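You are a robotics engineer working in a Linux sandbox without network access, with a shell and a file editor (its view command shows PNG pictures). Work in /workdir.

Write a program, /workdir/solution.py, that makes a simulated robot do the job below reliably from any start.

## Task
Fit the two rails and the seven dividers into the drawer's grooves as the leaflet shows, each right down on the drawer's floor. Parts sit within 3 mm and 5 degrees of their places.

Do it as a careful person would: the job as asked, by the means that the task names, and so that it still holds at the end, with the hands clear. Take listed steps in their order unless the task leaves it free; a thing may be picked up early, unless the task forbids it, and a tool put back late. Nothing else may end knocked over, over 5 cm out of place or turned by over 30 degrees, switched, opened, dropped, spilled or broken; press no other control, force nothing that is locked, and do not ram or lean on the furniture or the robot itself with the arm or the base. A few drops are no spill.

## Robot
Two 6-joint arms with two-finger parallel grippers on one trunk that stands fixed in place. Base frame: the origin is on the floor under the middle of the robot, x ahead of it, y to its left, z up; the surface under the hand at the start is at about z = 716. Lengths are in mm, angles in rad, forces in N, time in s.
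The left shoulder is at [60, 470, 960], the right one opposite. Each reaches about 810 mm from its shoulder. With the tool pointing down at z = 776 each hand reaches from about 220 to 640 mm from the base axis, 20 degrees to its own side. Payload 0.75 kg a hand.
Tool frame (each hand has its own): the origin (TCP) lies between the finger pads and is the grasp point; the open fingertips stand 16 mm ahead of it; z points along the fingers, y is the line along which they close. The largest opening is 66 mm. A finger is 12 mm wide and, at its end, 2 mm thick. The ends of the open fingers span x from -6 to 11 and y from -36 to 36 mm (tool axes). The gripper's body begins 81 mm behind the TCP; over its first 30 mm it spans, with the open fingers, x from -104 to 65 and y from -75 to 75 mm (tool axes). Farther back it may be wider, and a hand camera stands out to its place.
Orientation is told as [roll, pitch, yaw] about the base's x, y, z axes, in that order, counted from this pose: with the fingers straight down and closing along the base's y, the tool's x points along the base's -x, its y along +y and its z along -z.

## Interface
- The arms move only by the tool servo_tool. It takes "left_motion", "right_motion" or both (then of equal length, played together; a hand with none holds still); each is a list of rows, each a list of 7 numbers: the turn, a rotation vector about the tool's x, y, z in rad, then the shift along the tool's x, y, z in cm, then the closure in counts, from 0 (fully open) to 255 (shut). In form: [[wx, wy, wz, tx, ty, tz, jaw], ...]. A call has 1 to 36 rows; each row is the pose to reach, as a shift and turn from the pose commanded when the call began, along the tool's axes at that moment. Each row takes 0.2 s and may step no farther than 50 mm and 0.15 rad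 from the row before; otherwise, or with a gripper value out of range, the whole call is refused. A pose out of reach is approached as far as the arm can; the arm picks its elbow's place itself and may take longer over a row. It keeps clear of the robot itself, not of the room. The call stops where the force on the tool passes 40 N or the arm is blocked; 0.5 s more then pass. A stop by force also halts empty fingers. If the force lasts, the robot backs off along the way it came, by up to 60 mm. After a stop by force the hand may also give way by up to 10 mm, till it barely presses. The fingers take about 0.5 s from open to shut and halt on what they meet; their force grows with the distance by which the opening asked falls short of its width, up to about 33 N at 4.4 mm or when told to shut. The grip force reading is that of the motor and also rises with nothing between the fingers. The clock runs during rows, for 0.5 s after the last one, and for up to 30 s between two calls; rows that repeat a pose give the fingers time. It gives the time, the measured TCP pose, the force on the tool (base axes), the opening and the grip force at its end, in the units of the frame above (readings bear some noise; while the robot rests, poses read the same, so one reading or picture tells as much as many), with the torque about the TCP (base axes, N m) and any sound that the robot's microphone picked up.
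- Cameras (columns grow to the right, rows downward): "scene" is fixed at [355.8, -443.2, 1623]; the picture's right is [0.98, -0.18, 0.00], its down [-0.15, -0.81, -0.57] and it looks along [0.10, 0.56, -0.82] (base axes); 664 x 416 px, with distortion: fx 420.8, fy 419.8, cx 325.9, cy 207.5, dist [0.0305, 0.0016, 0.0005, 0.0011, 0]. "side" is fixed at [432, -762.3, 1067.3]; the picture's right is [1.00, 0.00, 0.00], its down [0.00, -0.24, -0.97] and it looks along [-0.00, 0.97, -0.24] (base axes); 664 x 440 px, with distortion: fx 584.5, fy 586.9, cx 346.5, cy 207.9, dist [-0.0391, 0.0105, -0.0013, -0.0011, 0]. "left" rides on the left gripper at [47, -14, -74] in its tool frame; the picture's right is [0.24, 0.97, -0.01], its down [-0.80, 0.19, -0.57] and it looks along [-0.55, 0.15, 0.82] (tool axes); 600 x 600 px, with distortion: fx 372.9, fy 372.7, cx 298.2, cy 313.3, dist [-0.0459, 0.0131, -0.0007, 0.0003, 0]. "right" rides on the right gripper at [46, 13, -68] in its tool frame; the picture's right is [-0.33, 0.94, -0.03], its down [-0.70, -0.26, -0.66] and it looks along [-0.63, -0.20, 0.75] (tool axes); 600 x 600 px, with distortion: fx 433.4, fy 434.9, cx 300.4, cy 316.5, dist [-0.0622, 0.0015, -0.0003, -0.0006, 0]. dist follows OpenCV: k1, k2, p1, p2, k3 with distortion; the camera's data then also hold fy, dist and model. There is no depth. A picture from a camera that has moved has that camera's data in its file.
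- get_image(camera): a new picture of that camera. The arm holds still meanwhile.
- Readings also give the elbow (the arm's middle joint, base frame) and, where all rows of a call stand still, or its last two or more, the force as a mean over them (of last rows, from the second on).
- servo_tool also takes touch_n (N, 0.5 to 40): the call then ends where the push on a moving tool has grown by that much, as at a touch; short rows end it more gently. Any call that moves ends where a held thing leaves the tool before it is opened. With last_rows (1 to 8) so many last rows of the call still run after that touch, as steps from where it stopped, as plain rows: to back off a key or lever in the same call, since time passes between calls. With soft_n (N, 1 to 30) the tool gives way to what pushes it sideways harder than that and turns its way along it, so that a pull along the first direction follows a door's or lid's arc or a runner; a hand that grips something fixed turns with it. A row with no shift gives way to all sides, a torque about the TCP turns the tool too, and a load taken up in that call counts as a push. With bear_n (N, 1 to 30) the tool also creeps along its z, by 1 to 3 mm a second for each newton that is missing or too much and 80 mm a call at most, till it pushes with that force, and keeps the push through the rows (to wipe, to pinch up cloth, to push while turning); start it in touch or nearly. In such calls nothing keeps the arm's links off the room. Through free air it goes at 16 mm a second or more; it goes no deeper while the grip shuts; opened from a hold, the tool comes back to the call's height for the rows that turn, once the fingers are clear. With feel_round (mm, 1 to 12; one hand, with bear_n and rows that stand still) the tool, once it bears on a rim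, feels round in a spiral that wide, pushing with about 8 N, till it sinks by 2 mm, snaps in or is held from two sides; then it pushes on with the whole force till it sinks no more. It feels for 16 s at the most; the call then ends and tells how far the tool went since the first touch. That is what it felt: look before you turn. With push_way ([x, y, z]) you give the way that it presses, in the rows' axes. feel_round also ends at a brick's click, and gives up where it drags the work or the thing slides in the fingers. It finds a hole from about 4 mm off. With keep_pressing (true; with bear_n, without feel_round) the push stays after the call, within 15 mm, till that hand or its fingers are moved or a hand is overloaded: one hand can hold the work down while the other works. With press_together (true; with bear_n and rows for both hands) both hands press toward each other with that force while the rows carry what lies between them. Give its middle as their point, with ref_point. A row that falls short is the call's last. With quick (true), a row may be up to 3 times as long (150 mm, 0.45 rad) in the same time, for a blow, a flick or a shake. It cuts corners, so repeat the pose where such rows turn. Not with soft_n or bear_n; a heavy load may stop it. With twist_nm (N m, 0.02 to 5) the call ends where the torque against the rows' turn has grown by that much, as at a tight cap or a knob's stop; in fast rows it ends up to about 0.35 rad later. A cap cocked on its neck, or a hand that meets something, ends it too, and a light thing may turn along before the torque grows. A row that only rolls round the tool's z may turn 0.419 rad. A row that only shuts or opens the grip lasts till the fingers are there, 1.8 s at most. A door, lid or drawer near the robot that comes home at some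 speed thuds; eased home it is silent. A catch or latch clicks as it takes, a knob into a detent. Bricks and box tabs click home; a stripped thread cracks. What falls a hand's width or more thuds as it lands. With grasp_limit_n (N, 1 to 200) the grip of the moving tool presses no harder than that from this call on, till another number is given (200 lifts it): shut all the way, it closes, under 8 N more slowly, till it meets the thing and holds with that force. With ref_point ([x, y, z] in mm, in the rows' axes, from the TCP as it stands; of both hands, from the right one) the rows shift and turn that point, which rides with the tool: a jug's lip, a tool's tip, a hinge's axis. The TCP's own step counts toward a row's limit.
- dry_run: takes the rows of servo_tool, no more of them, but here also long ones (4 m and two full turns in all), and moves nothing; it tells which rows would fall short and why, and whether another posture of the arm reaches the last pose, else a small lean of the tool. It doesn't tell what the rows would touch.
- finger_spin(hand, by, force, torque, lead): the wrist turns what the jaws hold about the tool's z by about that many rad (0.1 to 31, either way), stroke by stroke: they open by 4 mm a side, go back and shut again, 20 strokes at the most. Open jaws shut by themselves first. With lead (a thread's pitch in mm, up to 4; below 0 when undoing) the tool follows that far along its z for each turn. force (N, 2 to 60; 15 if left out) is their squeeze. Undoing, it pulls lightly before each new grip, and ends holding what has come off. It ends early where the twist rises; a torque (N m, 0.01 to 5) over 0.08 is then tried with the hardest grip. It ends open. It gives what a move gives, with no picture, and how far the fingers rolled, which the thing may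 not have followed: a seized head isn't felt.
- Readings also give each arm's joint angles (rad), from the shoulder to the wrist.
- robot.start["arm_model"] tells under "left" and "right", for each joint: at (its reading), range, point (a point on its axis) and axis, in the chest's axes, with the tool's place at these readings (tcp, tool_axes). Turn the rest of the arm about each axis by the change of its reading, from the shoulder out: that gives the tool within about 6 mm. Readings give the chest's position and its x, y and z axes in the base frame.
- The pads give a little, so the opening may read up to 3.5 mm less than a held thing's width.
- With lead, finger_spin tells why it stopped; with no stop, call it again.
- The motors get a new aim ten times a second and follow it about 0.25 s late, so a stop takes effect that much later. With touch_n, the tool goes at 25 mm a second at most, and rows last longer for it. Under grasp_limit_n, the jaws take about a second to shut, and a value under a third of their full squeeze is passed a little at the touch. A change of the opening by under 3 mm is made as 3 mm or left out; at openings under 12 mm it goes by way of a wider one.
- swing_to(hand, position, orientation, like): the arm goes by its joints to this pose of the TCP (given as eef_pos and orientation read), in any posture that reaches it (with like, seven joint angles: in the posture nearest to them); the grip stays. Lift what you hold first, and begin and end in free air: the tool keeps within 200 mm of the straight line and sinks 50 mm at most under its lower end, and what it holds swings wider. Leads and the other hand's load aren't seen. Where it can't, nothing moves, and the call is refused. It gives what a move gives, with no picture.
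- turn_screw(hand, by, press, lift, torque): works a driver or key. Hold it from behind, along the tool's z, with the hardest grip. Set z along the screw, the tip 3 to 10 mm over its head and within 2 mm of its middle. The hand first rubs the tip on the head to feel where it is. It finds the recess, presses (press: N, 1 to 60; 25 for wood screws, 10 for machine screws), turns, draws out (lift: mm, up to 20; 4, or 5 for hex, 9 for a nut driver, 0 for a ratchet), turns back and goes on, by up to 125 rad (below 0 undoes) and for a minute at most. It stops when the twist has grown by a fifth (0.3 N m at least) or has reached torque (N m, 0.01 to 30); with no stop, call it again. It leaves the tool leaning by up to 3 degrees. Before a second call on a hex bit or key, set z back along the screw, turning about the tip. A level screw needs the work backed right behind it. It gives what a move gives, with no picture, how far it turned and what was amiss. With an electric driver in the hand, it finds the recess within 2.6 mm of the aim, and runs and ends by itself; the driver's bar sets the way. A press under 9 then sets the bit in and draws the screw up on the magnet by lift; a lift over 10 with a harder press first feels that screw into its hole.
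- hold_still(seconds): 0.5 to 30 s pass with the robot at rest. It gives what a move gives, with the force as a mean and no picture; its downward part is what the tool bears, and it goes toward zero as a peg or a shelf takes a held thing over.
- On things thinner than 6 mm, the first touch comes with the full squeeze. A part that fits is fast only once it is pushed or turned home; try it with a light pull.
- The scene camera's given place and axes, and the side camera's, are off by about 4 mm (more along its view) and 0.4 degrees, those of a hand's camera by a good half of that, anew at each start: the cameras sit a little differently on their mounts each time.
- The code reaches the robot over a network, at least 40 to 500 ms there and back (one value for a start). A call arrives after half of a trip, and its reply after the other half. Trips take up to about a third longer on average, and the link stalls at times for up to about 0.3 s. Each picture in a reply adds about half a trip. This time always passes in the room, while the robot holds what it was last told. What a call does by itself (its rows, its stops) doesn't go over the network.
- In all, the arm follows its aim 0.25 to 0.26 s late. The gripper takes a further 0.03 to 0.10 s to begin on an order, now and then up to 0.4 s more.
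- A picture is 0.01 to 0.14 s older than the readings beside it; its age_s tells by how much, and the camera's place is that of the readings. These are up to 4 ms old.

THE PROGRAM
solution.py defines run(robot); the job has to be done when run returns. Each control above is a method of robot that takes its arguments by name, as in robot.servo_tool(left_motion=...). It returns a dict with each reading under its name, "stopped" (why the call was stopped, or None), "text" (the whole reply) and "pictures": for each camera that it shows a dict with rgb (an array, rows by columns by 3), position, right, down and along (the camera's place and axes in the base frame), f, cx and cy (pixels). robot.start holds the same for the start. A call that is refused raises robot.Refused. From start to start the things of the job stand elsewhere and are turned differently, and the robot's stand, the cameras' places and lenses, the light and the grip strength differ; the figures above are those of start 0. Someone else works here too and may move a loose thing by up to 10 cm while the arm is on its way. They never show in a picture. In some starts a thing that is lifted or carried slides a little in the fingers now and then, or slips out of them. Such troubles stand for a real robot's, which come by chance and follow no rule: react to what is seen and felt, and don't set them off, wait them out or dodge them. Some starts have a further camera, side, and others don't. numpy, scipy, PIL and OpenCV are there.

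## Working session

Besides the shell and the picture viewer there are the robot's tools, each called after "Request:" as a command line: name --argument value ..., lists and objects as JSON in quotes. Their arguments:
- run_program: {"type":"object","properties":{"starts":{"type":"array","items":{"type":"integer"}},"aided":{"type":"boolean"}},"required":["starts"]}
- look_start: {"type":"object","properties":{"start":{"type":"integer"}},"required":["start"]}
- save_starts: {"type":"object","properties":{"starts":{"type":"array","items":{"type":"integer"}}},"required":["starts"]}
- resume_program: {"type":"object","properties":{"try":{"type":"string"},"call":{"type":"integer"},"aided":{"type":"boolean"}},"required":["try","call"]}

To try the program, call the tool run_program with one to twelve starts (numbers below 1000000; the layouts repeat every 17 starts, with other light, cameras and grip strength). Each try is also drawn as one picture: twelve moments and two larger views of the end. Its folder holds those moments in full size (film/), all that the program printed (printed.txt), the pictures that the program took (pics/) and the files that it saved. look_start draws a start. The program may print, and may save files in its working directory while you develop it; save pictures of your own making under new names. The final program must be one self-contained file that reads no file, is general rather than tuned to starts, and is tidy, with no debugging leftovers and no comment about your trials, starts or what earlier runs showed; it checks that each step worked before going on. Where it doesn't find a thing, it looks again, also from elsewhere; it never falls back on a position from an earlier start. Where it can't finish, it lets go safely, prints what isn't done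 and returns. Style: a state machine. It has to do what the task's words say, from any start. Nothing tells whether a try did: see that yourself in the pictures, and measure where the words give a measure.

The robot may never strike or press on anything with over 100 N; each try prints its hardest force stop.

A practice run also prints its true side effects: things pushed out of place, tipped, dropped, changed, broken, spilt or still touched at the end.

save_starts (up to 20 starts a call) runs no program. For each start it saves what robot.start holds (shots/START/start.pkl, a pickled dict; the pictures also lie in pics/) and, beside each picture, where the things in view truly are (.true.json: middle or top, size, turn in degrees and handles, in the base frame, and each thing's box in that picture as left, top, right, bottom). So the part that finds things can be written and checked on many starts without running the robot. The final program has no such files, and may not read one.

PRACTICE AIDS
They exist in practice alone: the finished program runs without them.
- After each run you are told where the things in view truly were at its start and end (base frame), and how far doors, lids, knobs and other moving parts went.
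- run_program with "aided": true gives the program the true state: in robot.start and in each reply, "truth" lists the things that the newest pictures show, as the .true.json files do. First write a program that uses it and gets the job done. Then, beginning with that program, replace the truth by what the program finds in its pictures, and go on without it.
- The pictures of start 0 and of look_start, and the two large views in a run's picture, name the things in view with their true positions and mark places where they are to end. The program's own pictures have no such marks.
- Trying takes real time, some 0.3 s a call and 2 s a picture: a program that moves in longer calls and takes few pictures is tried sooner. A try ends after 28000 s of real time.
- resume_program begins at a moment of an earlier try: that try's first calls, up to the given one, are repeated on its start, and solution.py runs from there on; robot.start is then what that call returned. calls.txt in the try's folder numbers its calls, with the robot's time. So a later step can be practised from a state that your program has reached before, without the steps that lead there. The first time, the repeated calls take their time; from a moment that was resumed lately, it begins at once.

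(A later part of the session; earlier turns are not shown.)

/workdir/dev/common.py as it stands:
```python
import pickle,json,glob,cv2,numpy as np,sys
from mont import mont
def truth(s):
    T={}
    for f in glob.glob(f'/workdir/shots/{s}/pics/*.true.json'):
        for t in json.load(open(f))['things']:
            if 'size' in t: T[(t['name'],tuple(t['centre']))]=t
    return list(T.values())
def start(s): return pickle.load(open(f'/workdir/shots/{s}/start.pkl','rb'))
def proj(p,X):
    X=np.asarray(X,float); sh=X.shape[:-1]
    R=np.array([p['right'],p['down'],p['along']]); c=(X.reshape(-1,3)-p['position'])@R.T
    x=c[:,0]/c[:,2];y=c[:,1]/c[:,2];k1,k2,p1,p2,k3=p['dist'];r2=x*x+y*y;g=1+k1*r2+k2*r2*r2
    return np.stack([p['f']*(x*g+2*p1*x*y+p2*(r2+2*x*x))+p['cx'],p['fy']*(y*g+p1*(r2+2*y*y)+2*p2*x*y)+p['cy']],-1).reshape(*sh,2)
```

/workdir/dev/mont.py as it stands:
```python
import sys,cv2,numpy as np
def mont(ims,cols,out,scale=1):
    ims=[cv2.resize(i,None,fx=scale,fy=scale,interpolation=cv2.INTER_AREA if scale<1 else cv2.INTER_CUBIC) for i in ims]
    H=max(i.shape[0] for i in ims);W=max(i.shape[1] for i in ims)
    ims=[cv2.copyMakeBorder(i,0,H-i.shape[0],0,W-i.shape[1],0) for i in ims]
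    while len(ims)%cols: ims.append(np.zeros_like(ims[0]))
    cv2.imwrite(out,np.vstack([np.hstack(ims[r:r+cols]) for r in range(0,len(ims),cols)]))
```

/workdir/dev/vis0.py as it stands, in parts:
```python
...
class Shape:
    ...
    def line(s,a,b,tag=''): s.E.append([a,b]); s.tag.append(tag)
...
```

```bash
cd /workdir && cat dev/fit2.py dev/cal4.py dev/cal2.py; cat solution.py | tail -50; python -c "
import pickle
G,_=pickle.load(open('dev/D3.pkl','rb')) if 0 else (None,None)
s=pickle.load(open('shots/0/start.pkl','rb'))
for k,v in s.items():
    if k not in('pictures','text'): print(k,v)
print({k:(v if k!='rgb' else v.shape) for k,v in s['pictures']['left'].items()})
"; cat shots/0/pics/000_scene.true.json | head -c 2500
```

```text
from geo import *
import geo
def ba(D,G,make,free,rads,key='T',verbose=True,others=lambda o:[]):
    for rad in rads:
        sh=make(G); dE=[(make({**G,k:G[k]+0.01}).E-sh.E)*100 for k in free]
        A=np.eye(len(free))*3; b=np.zeros(len(free)); keep=[]; tot=0;ss=0
        for o in D:
            pic,T,sc=o['pic'],o[key],o['sc']; s2=Shape(); s2.E=sh.E*sc; s2.B=sh.B*sc
            idx,t=samples(pic,[(s2,T)]+others(o),0,o['mask'],2); X,Dd=pts(s2,idx,t); C=app(T,X)
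            if len(X)<10: keep.append(None); continue
            i,j,n,r=match(pic,C,Dd@T[:3,:3].T,rad); J=jac(pic,C[j],n); w=pic.wt[i]*(1-(r/rad)**2)**2
            g=J[:,:3]@T[:3,:3]*sc
            Jg=np.stack([(g*(d[idx[j],0]*(1-t[j,None])+d[idx[j],1]*t[j,None])).sum(1) for d in dE],1)
            Hi=np.linalg.inv(J.T@(J*w[:,None])+np.diag([1]*3+[1e4]*3)); Hg=J.T@(Jg*w[:,None]); bp=J.T@(w*r)
            A+=Jg.T@(Jg*w[:,None])-Hg.T@Hi@Hg; b+=Jg.T@(w*r)-Hg.T@Hi@bp; keep.append((Hi,Hg,bp)); tot+=w.sum(); ss+=(w*r*r).sum(); o['w']=w.sum(); o['cov']=Hi
        x=np.linalg.solve(A,b)*1.3
        for k,v in zip(free,x): G[k]+=v
        for o,kp in zip(D,keep):
            if kp: Hi,Hg,bp=kp; o[key]=expm(Hi@(bp*1.3-Hg@x))@o[key]
    print(rad,round(tot),round(np.sqrt(ss/tot),3),{k:round(float(G[k]),2) for k in free})
def tomo(D,axis,ra,rb,res,key='T',span=(-110,110)):
    o1,o2=[k for k in range(3) if k!=axis]; A=np.arange(*ra,res); B=np.arange(*rb,res); acc=np.zeros((len(B),len(A)),np.float32)
    for o in D:
        pic,T=o['pic'],inv(o[key]); K=np.array([[pic.f[0],0,pic.c[0]],[0,pic.f[1],pic.c[1]],[0,0,1]])
        if 'rays' not in o:
            ray=lambda e:np.c_[cv2.undistortPoints(e[:,None],K,pic.k)[:,0],np.ones(len(e))]
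            o['rays']=ray(pic.e),ray(pic.e+pic.n[:,::-1]*[1,-1])
        r,r2=[v@T[:3,:3].T for v in o['rays']]; n=np.cross(r,r2); n/=np.linalg.norm(n,axis=1)[:,None]; c=T[:3,3]/o['sc']
        m=np.array([np.mean(ra),np.mean(rb)])-c[[o1,o2]]; q=r[:,[o1,o2]]; t=q@m/(q*q).sum(1); al=c[axis]+t*r[:,axis]
        ok=(abs(n[:,axis])<0.06)&(np.linalg.norm(q*t[:,None]-m,axis=1)<(ra[1]-ra[0])*.75)&(al>span[0])&(al<span[1])&(t>0)
        if ok.sum()<3: continue
        a0=np.arctan2(m[1],m[0]); ang=(np.arctan2(q[ok,1],q[ok,0])-a0+np.pi)%(2*np.pi)-np.pi
        h=np.histogram(ang,2000,(-.4,.4))[0].astype(np.float32); h=cv2.GaussianBlur(h[None],(0,0),1.)[0]
        g=(np.arctan2(B[:,None]-c[o2],A[None]-c[o1])-a0+np.pi)%(2*np.pi)-np.pi
        acc+=np.interp(g,np.linspace(-.4,.4,2000),h)
    im=cv2.applyColorMap((acc[::-1]/(acc.max()+1e-9)*255).astype(np.uint8),cv2.COLORMAP_INFERNO)
    for v in np.arange(np.ceil(ra[0]/5)*5,ra[1],5): x=int((v-ra[0])/res); cv2.line(im,(x,0),(x,8),(255,255,255)); cv2.putText(im,str(int(v)),(x-12,22),0,.4,(255,255,255))
    for v in np.arange(np.ceil(rb[0]/5)*5,rb[1],5): y=int((rb[1]-v)/res); cv2.line(im,(0,y),(8,y),(255,255,255)); cv2.putText(im,str(int(v)),(10,y+4),0,.4,(255,255,255))
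    return im
if __name__=='__main__':
    D=pickle.load(open('dev/D.pkl','rb')); G.update(H=66.,ph=66.,eph=66.,wt=8.,hl=148.2,fl=6)
    free='hw hl wt H fl pd ph gw rw pitch r1 r2 ft fw fh bw bl bt epd eph'.split()
    free.remove('bw')
    ba(D[::3],G,drawer,free,[4,4,3,3,3,2,2,2]); ba(D[::3],G,drawer,free+['cw','ch'],[1.5]*6)
    pickle.dump((G,D),open('dev/D2.pkl','wb')); D=D[::3]
    mont([tomo(D,1,(-140,-110),(50,80),.06),tomo(D,1,(110,140),(50,80),.06),tomo(D,0,(-165,-135),(50,80),.06),tomo(D,0,(135,165),(50,80),.06)],4,'view/a.png')
from cal2 import *
out={}
for s in(9,2,14,5):
    A={}
    for h in('left','right'):
        O=[o for o in S if o['s']==s and o['h']==h]; st=start(s); k=Kin(st['arm_model'][h],None)
        X=inv(pose(rpy2R(st[h+'_orientation']),st[h+'_eef_pos']))@Pic(st['pictures'][h]).T
        Q=np.array([k.ik((o['camT']@inv(X))[:3,3],(o['camT']@inv(X))[:3,:3],606) for o in O]); A[h]=O,k,X,Q,np.array([grav(k,q) for q in Q])
    def res(x,raw=False):
        Wd=O[0]['W']@expm(np.r_[x[0:3],0,0,x[3]*1e-3]); r=[]
        for h,y in(('left',x[5:23]),('right',x[23:])):
            Os,k,X,Q,TG=A[h]; Xh=expm(np.r_[y[:3],y[3:6]*1e-3])@X
            for o,q,tg in zip(Os,Q,TG):
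                p,R=k.fk(q+1e-3*(y[6:12]+y[12:]*tg)); T=o['T'].copy(); T[:3,3]*=1+x[4]*1e-3; M=Wd@inv(T)@inv(Xh)
                r.append(np.r_[M[:3,3]-p,cv2.Rodrigues(M[:3,:3]@R.T)[0][:,0]*1e3])
        if raw: return np.array(r)
        r=(np.array(r)/[.3,.3,.3,1.5,1.5,1.5]); n=np.linalg.norm(r,axis=1,keepdims=True); r=r/np.sqrt(1+n/4)*good[:,None]
        return np.r_[r.ravel(),x/np.r_[5,5,5,10,2,np.tile(np.r_[3,3,3,6,6,6,[60]*6,[10]*6],2)]]
    good=np.ones(48); x=least_squares(res,np.zeros(41)).x; good=np.linalg.norm(res(x,True)[:,:3],axis=1)<2.5; x=least_squares(res,x).x
    print(s,x[:5],np.sqrt((res(x,True)[good]**2).mean(0)).round(2).tolist())
    for h,y in(('left',x[5:23]),('right',x[23:])):
        print(' ',y[:6],y[6:12],y[12:]); out[s,h]=dict(X=expm(np.r_[y[:3],y[3:6]*1e-3])@A[h][2],X0=A[h][2],off=y[6:12]*1e-3,g=y[12:]*1e-3,W=O[0]['W']@expm(np.r_[x[0:3],0,0,x[3]*1e-3]))
pickle.dump(out,open('dev/cal.pkl','wb'))
from geo import *
from kin0 import *
from scipy.optimize import least_squares
np.set_printoptions(precision=1,suppress=True,linewidth=170)
G,S=pickle.load(open('dev/S3.pkl','rb'))
def grav(k,q):
    A=rz(q[0])@ry(q[1]); B=A@ry(q[2]); B2=B@rx(q[3]); B3=B2@ry(q[4]); p,R=k.fk(q)
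    E=k.S+A[:,0]*k.L1; Wr=E+B[:,0]*k.L2
    ms=[(0.8,k.S+A[:,0]*200,1),(0.74,E+B[:,0]*180,2),(0.9,p+R@[-12,0,-120],5)]
    ax=[[0,0,1],A[:,1],A[:,1],B[:,0],B2[:,1],B3[:,0]]; pt=[k.S,k.S,E,Wr,Wr,Wr]
    return np.array([sum(np.cross(c-pt[j],[0,0,-9.81e-3*m])@ax[j] for m,c,l in ms if l>=j) for j in range(6)])
if __name__=='__main__':
 for s in(9,2,14,5):
  for h in('left','right'):
    O=[o for o in S if o['s']==s and o['h']==h]; k=Kin(start(s)['arm_model'][h],None)
    Ts=[pose(rpy2R(o['rd'][h+'_orientation']),o['rd'][h+'_eef_pos']) for o in O]
    X0=inv(Ts[0])@O[0]['camT']; dv=np.array([logm(inv(X0)@inv(T)@o['camT']) for T,o in zip(Ts,O)]); X=X0@expm(np.median(dv,0))
    Q=np.array([k.ik((o['camT']@inv(X))[:3,3],(o['camT']@inv(X))[:3,:3],606) for o in O]); TG=np.array([grav(k,q) for q in Q]); lag=np.array([o['qc'] for o in O])-Q; lag-=np.median(lag,0)
    print('==',s,h,'he scatter',dv.std(0)*[1,1,1,1e3,1e3,1e3])
    for name,use in(('off',[1,0,0,0]),('+grav',[1,1,0,0]),('+sign',[1,1,1,0]),('+lag',[1,1,1,1])):
        def res(x,raw=False):
            Wd=O[0]['W']@expm(np.r_[x[0:3],0,0,x[3]*1e-3]); Xh=expm(np.r_[x[4:7],x[7:10]*1e-3])@X; r=[]
            for o,q,tg,lg in zip(O,Q,TG,lag):
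                p,R=k.fk(q+1e-3*(x[11:17]+use[1]*x[17:23]*tg+use[2]*x[23:29]*np.tanh(tg/0.05)+use[3]*x[29:35]*np.tanh(lg/0.003)))
                T=o['T'].copy(); T[:3,3]*=1+x[10]*1e-3; M=Wd@inv(T)@inv(Xh)
                r.append(np.r_[M[:3,3]-p,Rot.from_matrix(M[:3,:3]@R.T).as_rotvec()*1e3])
            if raw: return np.array(r)
            return np.r_[(np.array(r)/[.3,.3,.3,1.5,1.5,1.5]).ravel(),x/np.r_[.5,.5,.5,6,3,3,3,6,6,6,1,[60]*6,[20]*6,[10]*6,[10]*6]]
        f=least_squares(res,np.zeros(35),loss='soft_l1'); r=res(f.x,True); x=f.x
        print(name,'rms',np.sqrt((r**2).mean(0)), *(('he',x[4:10],'off',x[11:17],'g',x[17:23],'sg',x[23:29],'lag',x[29:35]) if name=='+lag' else ()))
class Kin:
    # joints: yaw, upper arm pitch (down +), elbow bend, forearm roll, wrist bend, wrist roll
    def __init__(s,m,chest):
        P=np.array(m['point']); s.S=P[1]+np.array([0,0,960.])
        s.L1=np.linalg.norm(P[3]-P[1]); s.L2=np.linalg.norm(P[5]-P[3]); s.L3=np.linalg.norm(np.array(m['tcp'])-P[5])
    def fk(s,q):
        A=rz(q[0])@ry(q[1]); B=A@ry(q[2]); C=B@rx(q[3])@ry(q[4])@rx(q[5])
        return s.S+A[:,0]*s.L1+B[:,0]*s.L2+C[:,0]*s.L3, C@ry(np.pi/2)
    def ik(s,p,R,lim=603):
        w=np.array(p)-s.L3*R[:,2]-s.S; d=np.linalg.norm(w)
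        if d>lim: return None
        q0=np.arctan2(w[1],w[0]); q2=np.arccos((d*d-s.L1**2-s.L2**2)/(2*s.L1*s.L2))
        q1=-np.arctan2(w[2],np.hypot(w[0],w[1]))-np.arctan2(s.L2*np.sin(q2),s.L1+s.L2*np.cos(q2))
        M=(rz(q0)@ry(q1+q2)).T@R@ry(-np.pi/2)
        q4=np.arccos(np.clip(M[0,0],-1,1)); q3=np.arctan2(M[1,0],-M[2,0]); q5=np.arctan2(M[0,1],M[0,2])
        return np.array([q0,q1,q2,q3,q4,q5])
def run(robot):
    b=Bot(robot); K={h:Kin(robot.start['arm_model'][h],None) for h in('left','right')}
    bd=[t for t in robot.start['truth'] if 'board' in t['name']][0]; c=np.array(bd['centre']); Y=np.radians(bd['yaw']+90); B=rz(Y)
    rng=np.random.default_rng(int(c[0]))
    def pathok(h,p,R):
        p0,Ra=b.cmd[h]; w=Rot.from_matrix(Ra.T@R).as_rotvec(); qp=None
        for t in np.linspace(0,1,25):
            q=K[h].ik(p0+(p-p0)*t,Ra@Rot.from_rotvec(w*t).as_matrix(),598)
            if q is None or not(0.35<q[4]<2.05) or abs(q[3])>2.6 or abs(q[5])>2.8 or q[2]>2.4: return False
            if qp is not None and abs(q-qp).max()>0.5: return False
            qp=q
        return True
    b.move('right',[300,-450,1020],[0,0,0])
    for h in('left','right'):
        pic=robot.start['pictures'][h]; Rs=rpy2R(robot.start[h+'_orientation']); al=Rs.T@pic['along']; cp=Rs.T@(pic['position']-robot.start[h+'_eef_pos'])
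        n=0
        for tr in range(200000):
            o=[rng.uniform(-.6,.6),rng.uniform(-.5,.6),rng.uniform(-2,2)]; R=rpy2R(o)
            p=c+B@[rng.uniform(-50,50),rng.uniform(-70,70),30]-R@al*rng.uniform(240,400)-R@cp
            l=B.T@(p-c)
            if l[2]<150 or l[0]>40 or (p[0]<300 and p[2]<900) or (R@al)[2]>-0.6 or not pathok(h,p,R): continue
            r=b.move(h,p,o,step=40)
            if np.linalg.norm(b.meas(h)[0]-p)>25: print(r['text']); b.save(); return
            b.snap(h,str(list(K[h].ik(p,R).round(5).tolist()))); n+=1
            if n%2==0:
                q=K[h].ik(p,R)+rng.choice([-1,1],6)*0.035; p2,R2=K[h].fk(q)
                if pathok(h,p2,R2): b.move(h,p2,R2rpy(R2)); b.snap(h,str(q.round(5).tolist()))
            if n==16: break
        for j in(60,120,160,190,210,230,255,0):
            b.move(h,b.cmd[h][0],jaw=j,hold=2); b.snap(h,'jaw')
        if h=='left':
            p=np.array([300,400,1020.]); 
            print(robot.swing_to(hand=h,position=[300,400,1020],orientation=[0,0,0])['text'])
    b.save()
stopped None
time 0.0
left_eef_pos [274.2, 92.8, 1069.8]
left_orientation [0.019, 0.011, -0.004]
left_ft_force [0.3, 0.9, -0.4]
left_torque [0.03, -0.01, 0.01]
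left_grip_width 65.9
left_gripper_force 0.0
left_joint angles [1.054, 0.281, 0.0, 1.162, 0.0, 1.721, 1.049]
left_elbow [130.1, 348.0, 1232.1]
right_eef_pos [317.9, -154.2, 1053.9]
right_orientation [-0.017, 0.014, 0.003]
right_ft_force [0.5, 0.5, -0.1]
right_torque [0.0, -0.05, -0.01]
right_grip_width 65.9
right_gripper_force 0.0
right_joint angles [0.887, 0.18, 0.0, 1.36, 0.0, 1.623, 0.881]
right_elbow [131.0, -383.1, 1244.0]
chest position [-0.1, -0.0, 959.9]
chest axes [[1.0, -0.0003, 0.0], [0.0003, 1.0, 0.0], [0.0, 0.0, 1.0]]
arm_model {'left': {'at': [1.05418, 0.2817, 0.0, 1.16239, 0.00035, 1.7202, 1.04912], 'range': [[-3.05433, 3.05433], [-1.81514, 1.22173], [0.0, 0.0], [0.03491, 3.10669], [-3.05433, 3.05433], [-1.8326, 2.19911], [-3.05433, 3.05433]], 'point': [[60.0, 470.0, -48.1], [60.0, 470.0, 0.0], [60.0, 470.0, 0.0], [129.5, 347.7, 271.6], [227.5, 175.3, 296.9], [276.5, 89.0, 309.5], [275.3, 91.1, 204.8]], 'axis': [[0.0, 0.0, -1.0], [0.8695, 0.494, 0.0], [0.0, 0.0, 0.0], [0.8695, 0.494, 0.0], [-0.49, 0.8625, -0.1264], [0.8695, 0.494, -0.0003], [0.0114, -0.0196, 0.9997]], 'slides': [False, False, False, False, False, False, False], 'tcp': [274.3, 92.9, 109.8], 'tool_axes': [[-0.9999, 0.0041, 0.0107], [0.0043, 0.9998, 0.0195], [-0.0106, 0.0196, -0.9998]]}, 'right': {'at': [0.88628, 0.18047, 0.0, 1.35979, -0.00035, 1.62403, 0.88191], 'range': [[-3.05433, 3.05433], [-1.81514, 1.22173], [0.0, 0.0], [0.03491, 3.10669], [-3.05433, 3.05433], [-1.8326, 2.19911], [-3.05433, 3.05433]], 'point': [[60.0, -470.0, -48.0], [60.0, -470.0, 0.0], [60.0, -470.0, 0.0], [131.1, -382.9, 284.4], [257.5, -228.0, 290.5], [320.7, -150.6, 293.6], [319.2, -152.5, 188.9]], 'axis': [[0.0, 0.0, 1.0], [-0.7747, 0.6323, 0.0], [0.0, 0.0, 0.0], [-0.7747, 0.6323, 0.0], [0.632, 0.7743, 0.0305], [-0.7747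, 0.6323, -0.0004], [-0.0141, -0.0178, -0.9997]], 'slides': [False, False, False, False, False, False, False], 'tcp': [318.0, -154.1, 93.9], 'tool_axes': [[-0.9999, -0.0035, 0.0133], [-0.0037, 0.9998, -0.0178], [-0.0133, -0.0178, -0.9998]]}}
{'position': array([ 228.3,   78.1, 1142.7]), 'right': array([-0.2385,  0.9705,  0.034 ]), 'down': array([0.8052, 0.178 , 0.5656]), 'along': array([ 0.543 ,  0.1622, -0.8239]), 'f': 372.9, 'cx': 298.2, 'cy': 313.3, 'fy': 372.7, 'dist': array([-0.0459,  0.0131, -0.0007,  0.0003,  0.    ]), 'model': 'radial', 'age_s': 0.031, 'rgb': (600, 600, 3)}
{"time_s": 0.0, "things": [{"name": "grooved rail", "centre": [419.0, 415.0, 754.0], "size": [295.0, 12.0, 48.0], "yaw": -167.0, "tilt": 0, "foot_top_z": [730.0, 778.0], "box": [245, 112, 344, 156]}, {"name": "grooved rail", "centre": [403.0, 485.0, 754.0], "size": [295.0, 12.0, 48.0], "yaw": -167.0, "tilt": 0, "foot_top_z": [730.0, 778.0], "box": [239, 96, 335, 137]}, {"name": "long divider", "centre": [452.0, -91.0, 754.0], "size": [6.0, 95.0, 48.0], "yaw": 103.0, "tilt": 0, "foot_top_z": [730.0, 778.0], "box": [322, 282, 364, 308]}, {"name": "long divider", "centre": [453.0, -127.0, 754.0], "size": [6.0, 95.0, 48.0], "yaw": 113.0, "tilt": 0, "foot_top_z": [730.0, 778.0], "box": [327, 294, 366, 327]}, {"name": "short divider", "centre": [598.0, -57.0, 754.0], "size": [6.0, 59.0, 48.0], "yaw": 103.0, "tilt": 0, "foot_top_z": [730.0, 778.0], "box": [389, 260, 416, 281]}, {"name": "short divider", "centre": [610.0, -109.0, 754.0], "size": [6.0, 59.0, 48.0], "yaw": 103.0, "tilt": 0, "foot_top_z": [730.0, 778.0], "box": [400, 280, 429, 301]}, {"name": "short divider", "centre": [627.0, -183.0, 754.0], "size": [6.0, 59.0, 48.0], "yaw": 110.0, "tilt": 0, "foot_top_z": [730.0, 778.0], "box": [418, 310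, 447, 333]}, {"name": "medium divider", "centre": [476.0, -194.0, 754.0], "size": [6.0, 78.0, 48.0], "yaw": 103.0, "tilt": 0, "foot_top_z": [730.0, 778.0], "box": [345, 327, 382, 352]}, {"name": "medium divider", "centre": [479.0, -224.0, 754.0], "size": [6.0, 78.0, 48.0], "yaw": 112.0, "tilt": 0, "foot_top_z": [730.0, 778.0], "box": [351, 339, 386, 369]}, {"name": "cutlery drawer", "centre": [474.0, 179.0, 778.0], "size": [357.0, 289.0, 96.0], "yaw": -77.0, "tilt": 0, "foot_top_z": [730.0, 826.0], "box": [255, 122, 412, 277]}, {"name": "drawer job board", "centre": [479.0, 157.0, 729.0], "size": [866.0, 327.0, 27.0], "yaw": -77.0, "tilt": 0, "foot_top_z": [716.0, 743.0], "box": [237, 89, 487, 405]}]}
```

View /workdir/start0/pics/000_scene.png

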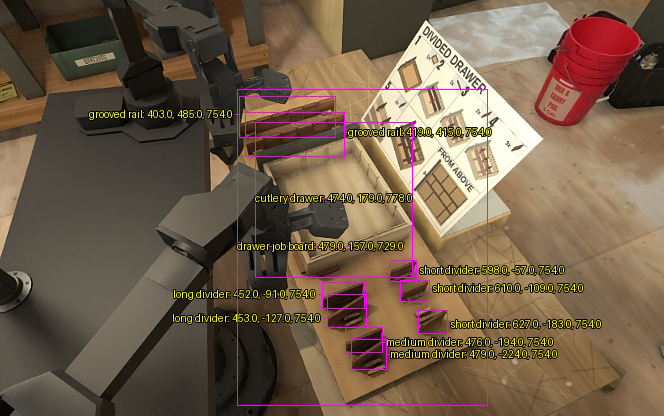

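View /workdir/runs/004_start9/film.png

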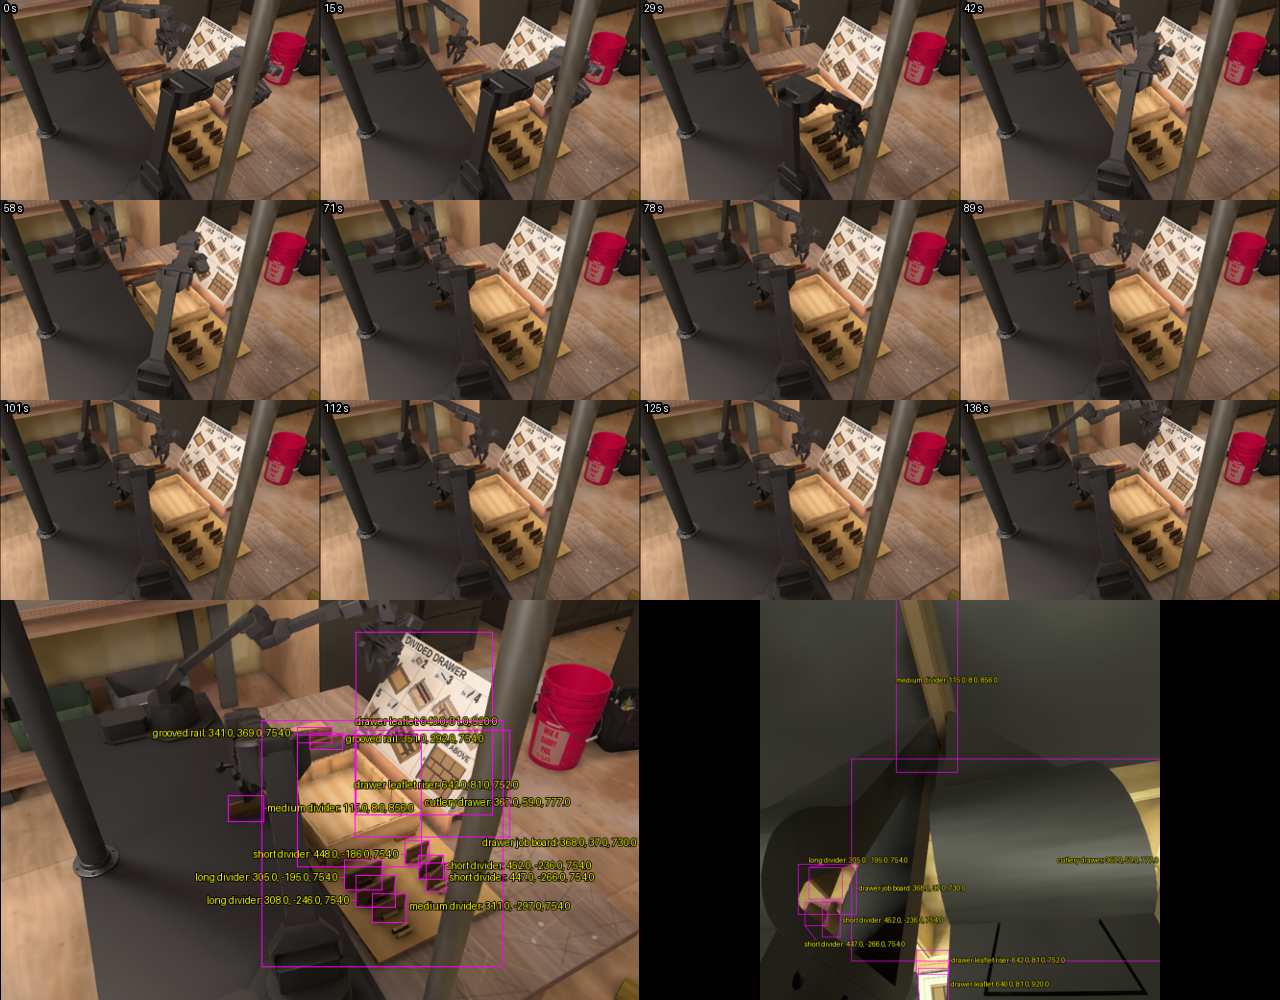

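```bash
cd /workdir && export OMP_NUM_THREADS=1 OPENBLAS_NUM_THREADS=1 && PYTHONPATH=dev python -c "
from common import *
L=pickle.load(open('runs/004_start9/log.pkl','rb'))
ims=[]
for k in(2,3,4,5,6,7,8,9,10,11,12,14):
    im=L[k][2]['pictures'][L[k][1]]['rgb'][:,:,::-1].copy(); cv2.putText(im,f'{k} {L[k][0]} {L[k][1]}',(5,25),0,.9,(0,255,0),2); ims.append(im)
mont(ims,4,'view/a.png',.66)
import geo
G,_=pickle.load(open('dev/S3.pkl','rb')); print(G)
"
```

```text
Traceback (most recent call last):
  File "<string>", line 2, in <module>
    from common import *
  File "/workdir/dev/common.py", line 1, in <module>
    import pickle,json,glob,cv2,numpy as np,sys
ModuleNotFoundError: No module named 'cv2'
```

View /workdir/view/a.png

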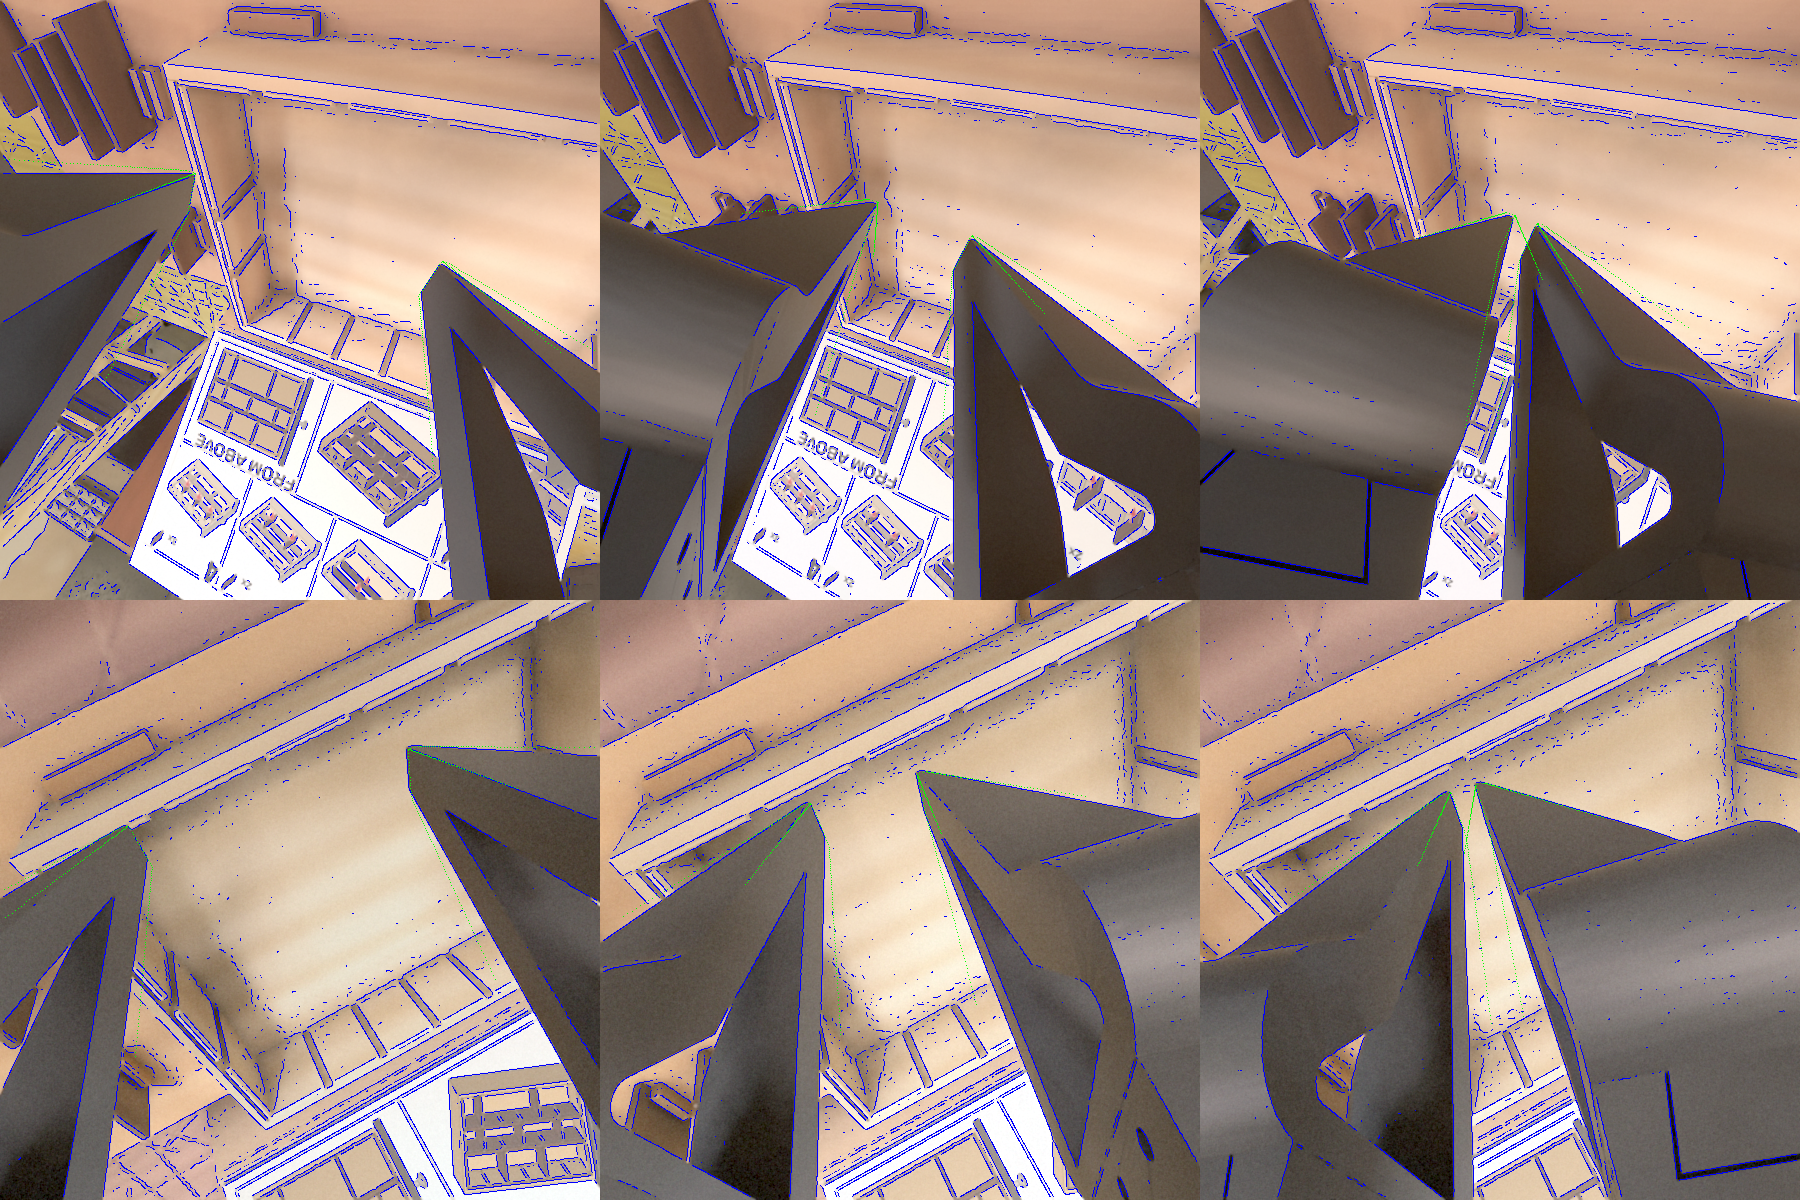

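```bash
cd /workdir && cat > py <<'E'
#!/bin/bash
export OMP_NUM_THREADS=1 OPENBLAS_NUM_THREADS=1 PYTHONPATH=/workdir/dev:$PYTHONPATH
cd /workdir; exec python "$@"
E
chmod +x py; ./py -c "
from common import *
L=pickle.load(open('runs/004_start9/log.pkl','rb'))
ims=[]
for k in(2,3,4,5,6,7,8,9,10,11,12,14):
    im=L[k][2]['pictures'][L[k][1]]['rgb'][:,:,::-1].copy(); cv2.putText(im,f'{k} {L[k][0]} {L[k][1]}',(5,25),0,.9,(0,255,0),2); ims.append(im)
mont(ims,4,'view/a.png',.66)
import geo
G,_=pickle.load(open('dev/S3.pkl','rb')); print({k:round(float(v),2) for k,v in G.items()})
"
```

```text
{'hw': 123.95, 'hl': 148.44, 'wt': 7.9, 'H': 67.91, 'fl': 9.85, 'pd': 3.54, 'ph': 69.03, 'gw': 6.49, 'rw': 11.96, 'pitch': 48.18, 'r1': -24.07, 'r2': 41.44, 'cw': 1.99, 'ch': 1.67, 'ft': 18.11, 'fw': 143.89, 'fh': 96.32, 'bl': 433.2, 'bw': 163.5, 'bt': 13.43, 'by': 0.0, 'RL': 147.5, 'RT': 5.8, 'RC': 2.9, 'RH': 48.0, 'rgw': 7.2, 'rcw': 1.3, 'rch': 3.0, 'epd': 4.06, 'eph': 68.99, 'fz': 0.0, 'ec': 2.22, 'ewt': 7.7}
```

View /workdir/view/a.png

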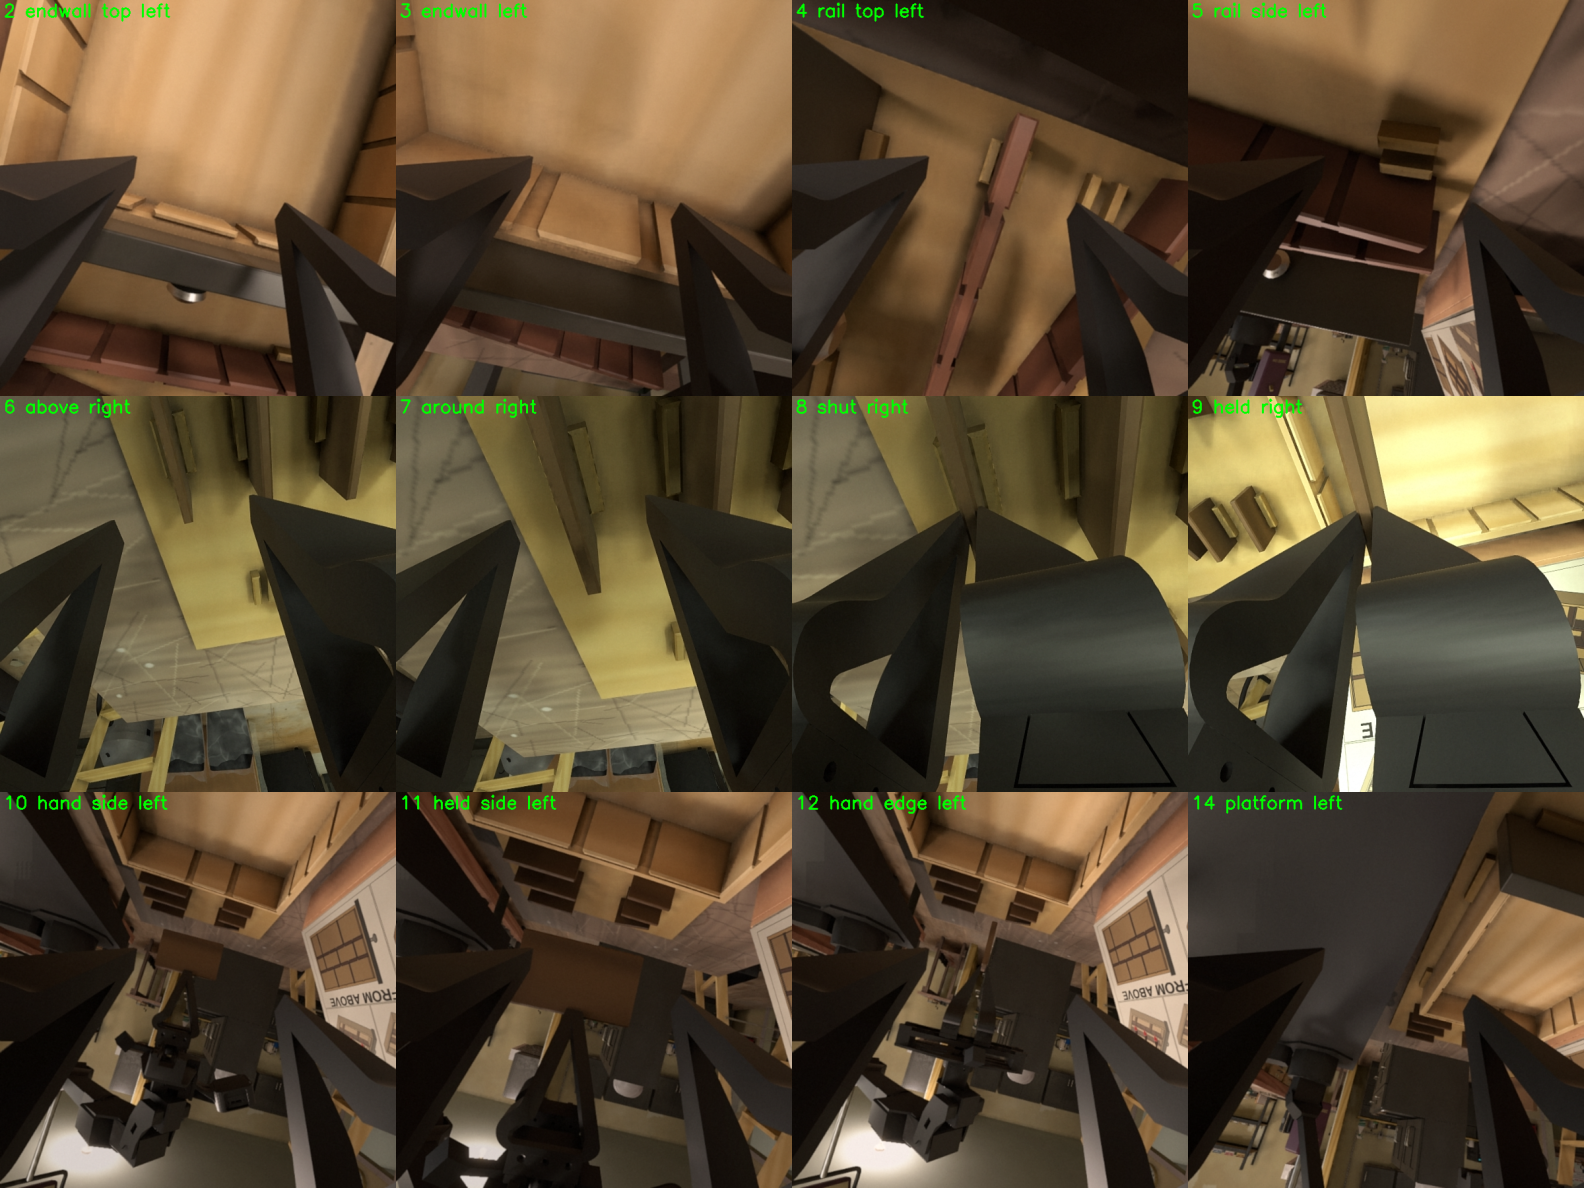

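```bash
cd /workdir && df -h . | tail -1; du -sh runs/005_start9; ls runs/005_start9 runs/005_start9/pics | head -20; ./py -c "
from common import *
from kin0 import *
from kit0 import *
np.set_printoptions(precision=1,suppress=True,linewidth=170)
H=pickle.load(open('runs/004_start9/hyst.pkl','rb')); print(len(H),type(H[0]),[ (type(x), getattr(x,'shape',None)) for x in H[0]]); print(H[0][-1] if isinstance(H[0][-1],dict) else H[0])
"
```

```text
/dev/vda        252G  3.0G   79G   4% /
101M	runs/005_start9
runs/005_start9:
calls.txt
film
film.png
log.pkl
pics
printed.txt
solution.py

runs/005_start9/pics:
000_left.json
000_left.png
000_right.json
000_right.png
000_scene.json
000_scene.png
000_side.json
000_side.png
003_left.json
003_left.png
60 <class 'tuple'> [(<class 'numpy.ndarray'>, (6,)), (<class 'dict'>, None)]
{'stopped': None, 'text': "time: 77.8\nleft_eef_pos: [378.7, 199.3, 924.3]\nleft_orientation: [-0.007, 0.002, -0.011]\nleft_ft_force: [-4.2, 4.0, -0.1]\nleft_mean force: [-5.4, 4.43, -0.78]\nleft_torque: [-0.11, 0.02, -0.08]\nleft_grip_width: 65.9\nleft_gripper_force: 0.0\nleft_joint angles: [0.7, 0.272, 0.0, 1.67, 0.009, 1.197, 0.686]\nleft_elbow: [164.9, 380.9, 1232.9]\nright_eef_pos: [131.0, 2.1, 883.8]\nright_orientation: [0.009, -0.019, 0.007]\nright_ft_force: [0.3, 1.9, 3.0]\nright_mean force: [-0.17, 1.32, 3.26]\nright_torque: [0.03, -0.01, -0.06]\nright_grip_width: 4.7\nright_gripper_force: 33.0\nright_joint angles: [1.429, 0.501, 0.0, 1.449, -0.019, 1.18, 1.428]\nright_elbow: [88.0, -276.0, 1193.8]\nleft joints allow a turn about the tool's z of: [3.665, -2.269]\nchest position: [0.1, -0.0, 960.0]\nchest axes: [[1.0, 0.0, 0.0], [0.0, 1.0, 0.0], [0.0, 0.0, 1.0]]", 'time': 77.8, 'left_eef_pos': [378.7, 199.3, 924.3], 'left_orientation': [-0.007, 0.002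, -0.011], 'left_ft_force': [-4.2, 4.0, -0.1], 'left_mean force': [-5.4, 4.43, -0.78], 'left_torque': [-0.11, 0.02, -0.08], 'left_grip_width': 65.9, 'left_gripper_force': 0.0, 'left_joint angles': [0.7, 0.272, 0.0, 1.67, 0.009, 1.197, 0.686], 'left_elbow': [164.9, 380.9, 1232.9], 'right_eef_pos': [131.0, 2.1, 883.8], 'right_orientation': [0.009, -0.019, 0.007], 'right_ft_force': [0.3, 1.9, 3.0], 'right_mean force': [-0.17, 1.32, 3.26], 'right_torque': [0.03, -0.01, -0.06], 'right_grip_width': 4.7, 'right_gripper_force': 33.0, 'right_joint angles': [1.429, 0.501, 0.0, 1.449, -0.019, 1.18, 1.428], 'right_elbow': [88.0, -276.0, 1193.8], "left joints allow a turn about the tool's z of": [3.665, -2.269], 'chest position': [0.1, -0.0, 960.0], 'chest axes': [[1.0, 0.0, 0.0], [0.0, 1.0, 0.0], [0.0, 0.0, 1.0]], 'truth': [{'name': 'grooved rail', 'centre': [351.0, 292.0, 754.0], 'size': [284.0, 11.0, 46.0], 'yaw': -176.0, 'tilt': 0, 'foot_top_z': [731.0, 777.0]}, {'name': 'grooved rail', 'centre': [341.0, 369.0, 754.0], 'size': [284.0, 11.0, 46.0], 'yaw': 169.0, 'tilt': 0, 'foot_top_z': [731.0, 777.0]}, {'name': 'long divider', 'centre': [305.0, -195.0, 754.0], 'size': [6.0, 92.0, 46.0], 'yaw': 94.0, 'tilt': 0, 'foot_top_z': [731.0, 777.0]}, {'name': 'long divider', 'centre': [308.0, -246.0, 754.0], 'size': [6.0, 92.0, 46.0], 'yaw': 94.0, 'tilt': 0, 'foot_top_z': [731.0, 777.0]}, {'name': 'short divider', 'centre': [448.0, -186.0, 754.0], 'size': [6.0, 57.0, 46.0], 'yaw': 94.0, 'tilt': 0, 'foot_top_z': [731.0, 777.0]}, {'name': 'short divider', 'centre': [452.0, -236.0, 754.0], 'size': [6.0, 57.0, 46.0], 'yaw': 94.0, 'tilt': 0, 'foot_top_z': [731.0, 777.0]}, {'name': 'short divider', 'centre': [447.0, -266.0, 754.0], 'size': [6.0, 57.0, 46.0], 'yaw': 111.0, 'tilt': 0, 'foot_top_z':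 [731.0, 777.0]}, {'name': 'medium divider', 'centre': [311.0, -297.0, 754.0], 'size': [6.0, 75.0, 46.0], 'yaw': 94.0, 'tilt': 0, 'foot_top_z': [731.0, 777.0]}, {'name': 'medium divider', 'centre': [115.0, 8.0, 856.0], 'size': [6.0, 75.0, 46.0], 'yaw': 90.0, 'tilt': 0, 'foot_top_z': [833.0, 879.0]}, {'name': 'cutlery drawer', 'centre': [367.0, 59.0, 777.0], 'size': [344.0, 278.0, 93.0], 'yaw': -86.0, 'tilt': 0, 'foot_top_z': [731.0, 824.0]}, {'name': 'drawer job board', 'centre': [368.0, 37.0, 730.0], 'size': [835.0, 315.0, 26.0], 'yaw': -86.0, 'tilt': 0, 'foot_top_z': [717.0, 743.0]}, {'name': 'drawer leaflet', 'centre': [640.0, 81.0, 920.0], 'size': [420.0, 193.0, 265.0], 'yaw': -86.0, 'tilt': 0, 'foot_top_z': [787.0, 1052.0]}, {'name': 'drawer leaflet riser', 'centre': [642.0, 81.0, 752.0], 'size': [430.0, 190.0, 70.0], 'yaw': -86.0, 'tilt': 0, 'foot_top_z': [717.0, 787.0]}], 'pictures': {}}
```

```bash
cd /workdir && ./py -c "
from common import *
ims=[]
for s in(1,3,6,13):
    p=start(s)['pictures']['scene']; xs=np.arange(400,-400,-2.); ys=np.arange(750,-750,-2.)
    X=np.stack([*np.meshgrid(xs,ys,indexing='ij'),np.full((len(xs),len(ys)),833.)],-1); uv=proj(p,X).astype(np.float32)
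    im=cv2.remap((255*(p['rgb'][:,:,::-1]/255)**.6).astype(np.uint8),uv[...,0],uv[...,1],1)
    for x in(200,100,0): cv2.line(im,(0,(400-x)//2),(750,(400-x)//2),(0,255,0))
    for y in(-300,0,300): cv2.line(im,((750-y)//2,0),((750-y)//2,400),(0,255,255))
    ims.append(im)
mont(ims,2,'view/a.png')
names={}
for s in range(17):
    for t in truth(s):
        if not any(k in t['name'] for k in('divider','rail','cutlery','board')): names.setdefault(t['name'],[]).append((s,t['centre'],t['size'],t['foot_top_z']))
for n,v in names.items(): print(n,len(v),v[:2])
"
```

```text
drawer leaflet 12 [(1, [692.0, 152.0, 917.0], [420.0, 193.0, 265.0], [784.0, 1049.0]), (2, [687.0, 43.0, 930.0], [420.0, 193.0, 265.0], [797.0, 1063.0])]
drawer leaflet riser 7 [(1, [693.0, 152.0, 749.0], [430.0, 190.0, 70.0], [714.0, 784.0]), (2, [688.0, 43.0, 762.0], [430.0, 190.0, 70.0], [727.0, 797.0])]
work light 1 [(14, [139.0, -625.0, 885.0], [504.0, 1783.0, 441.0], [-6.0, 1776.0])]
```

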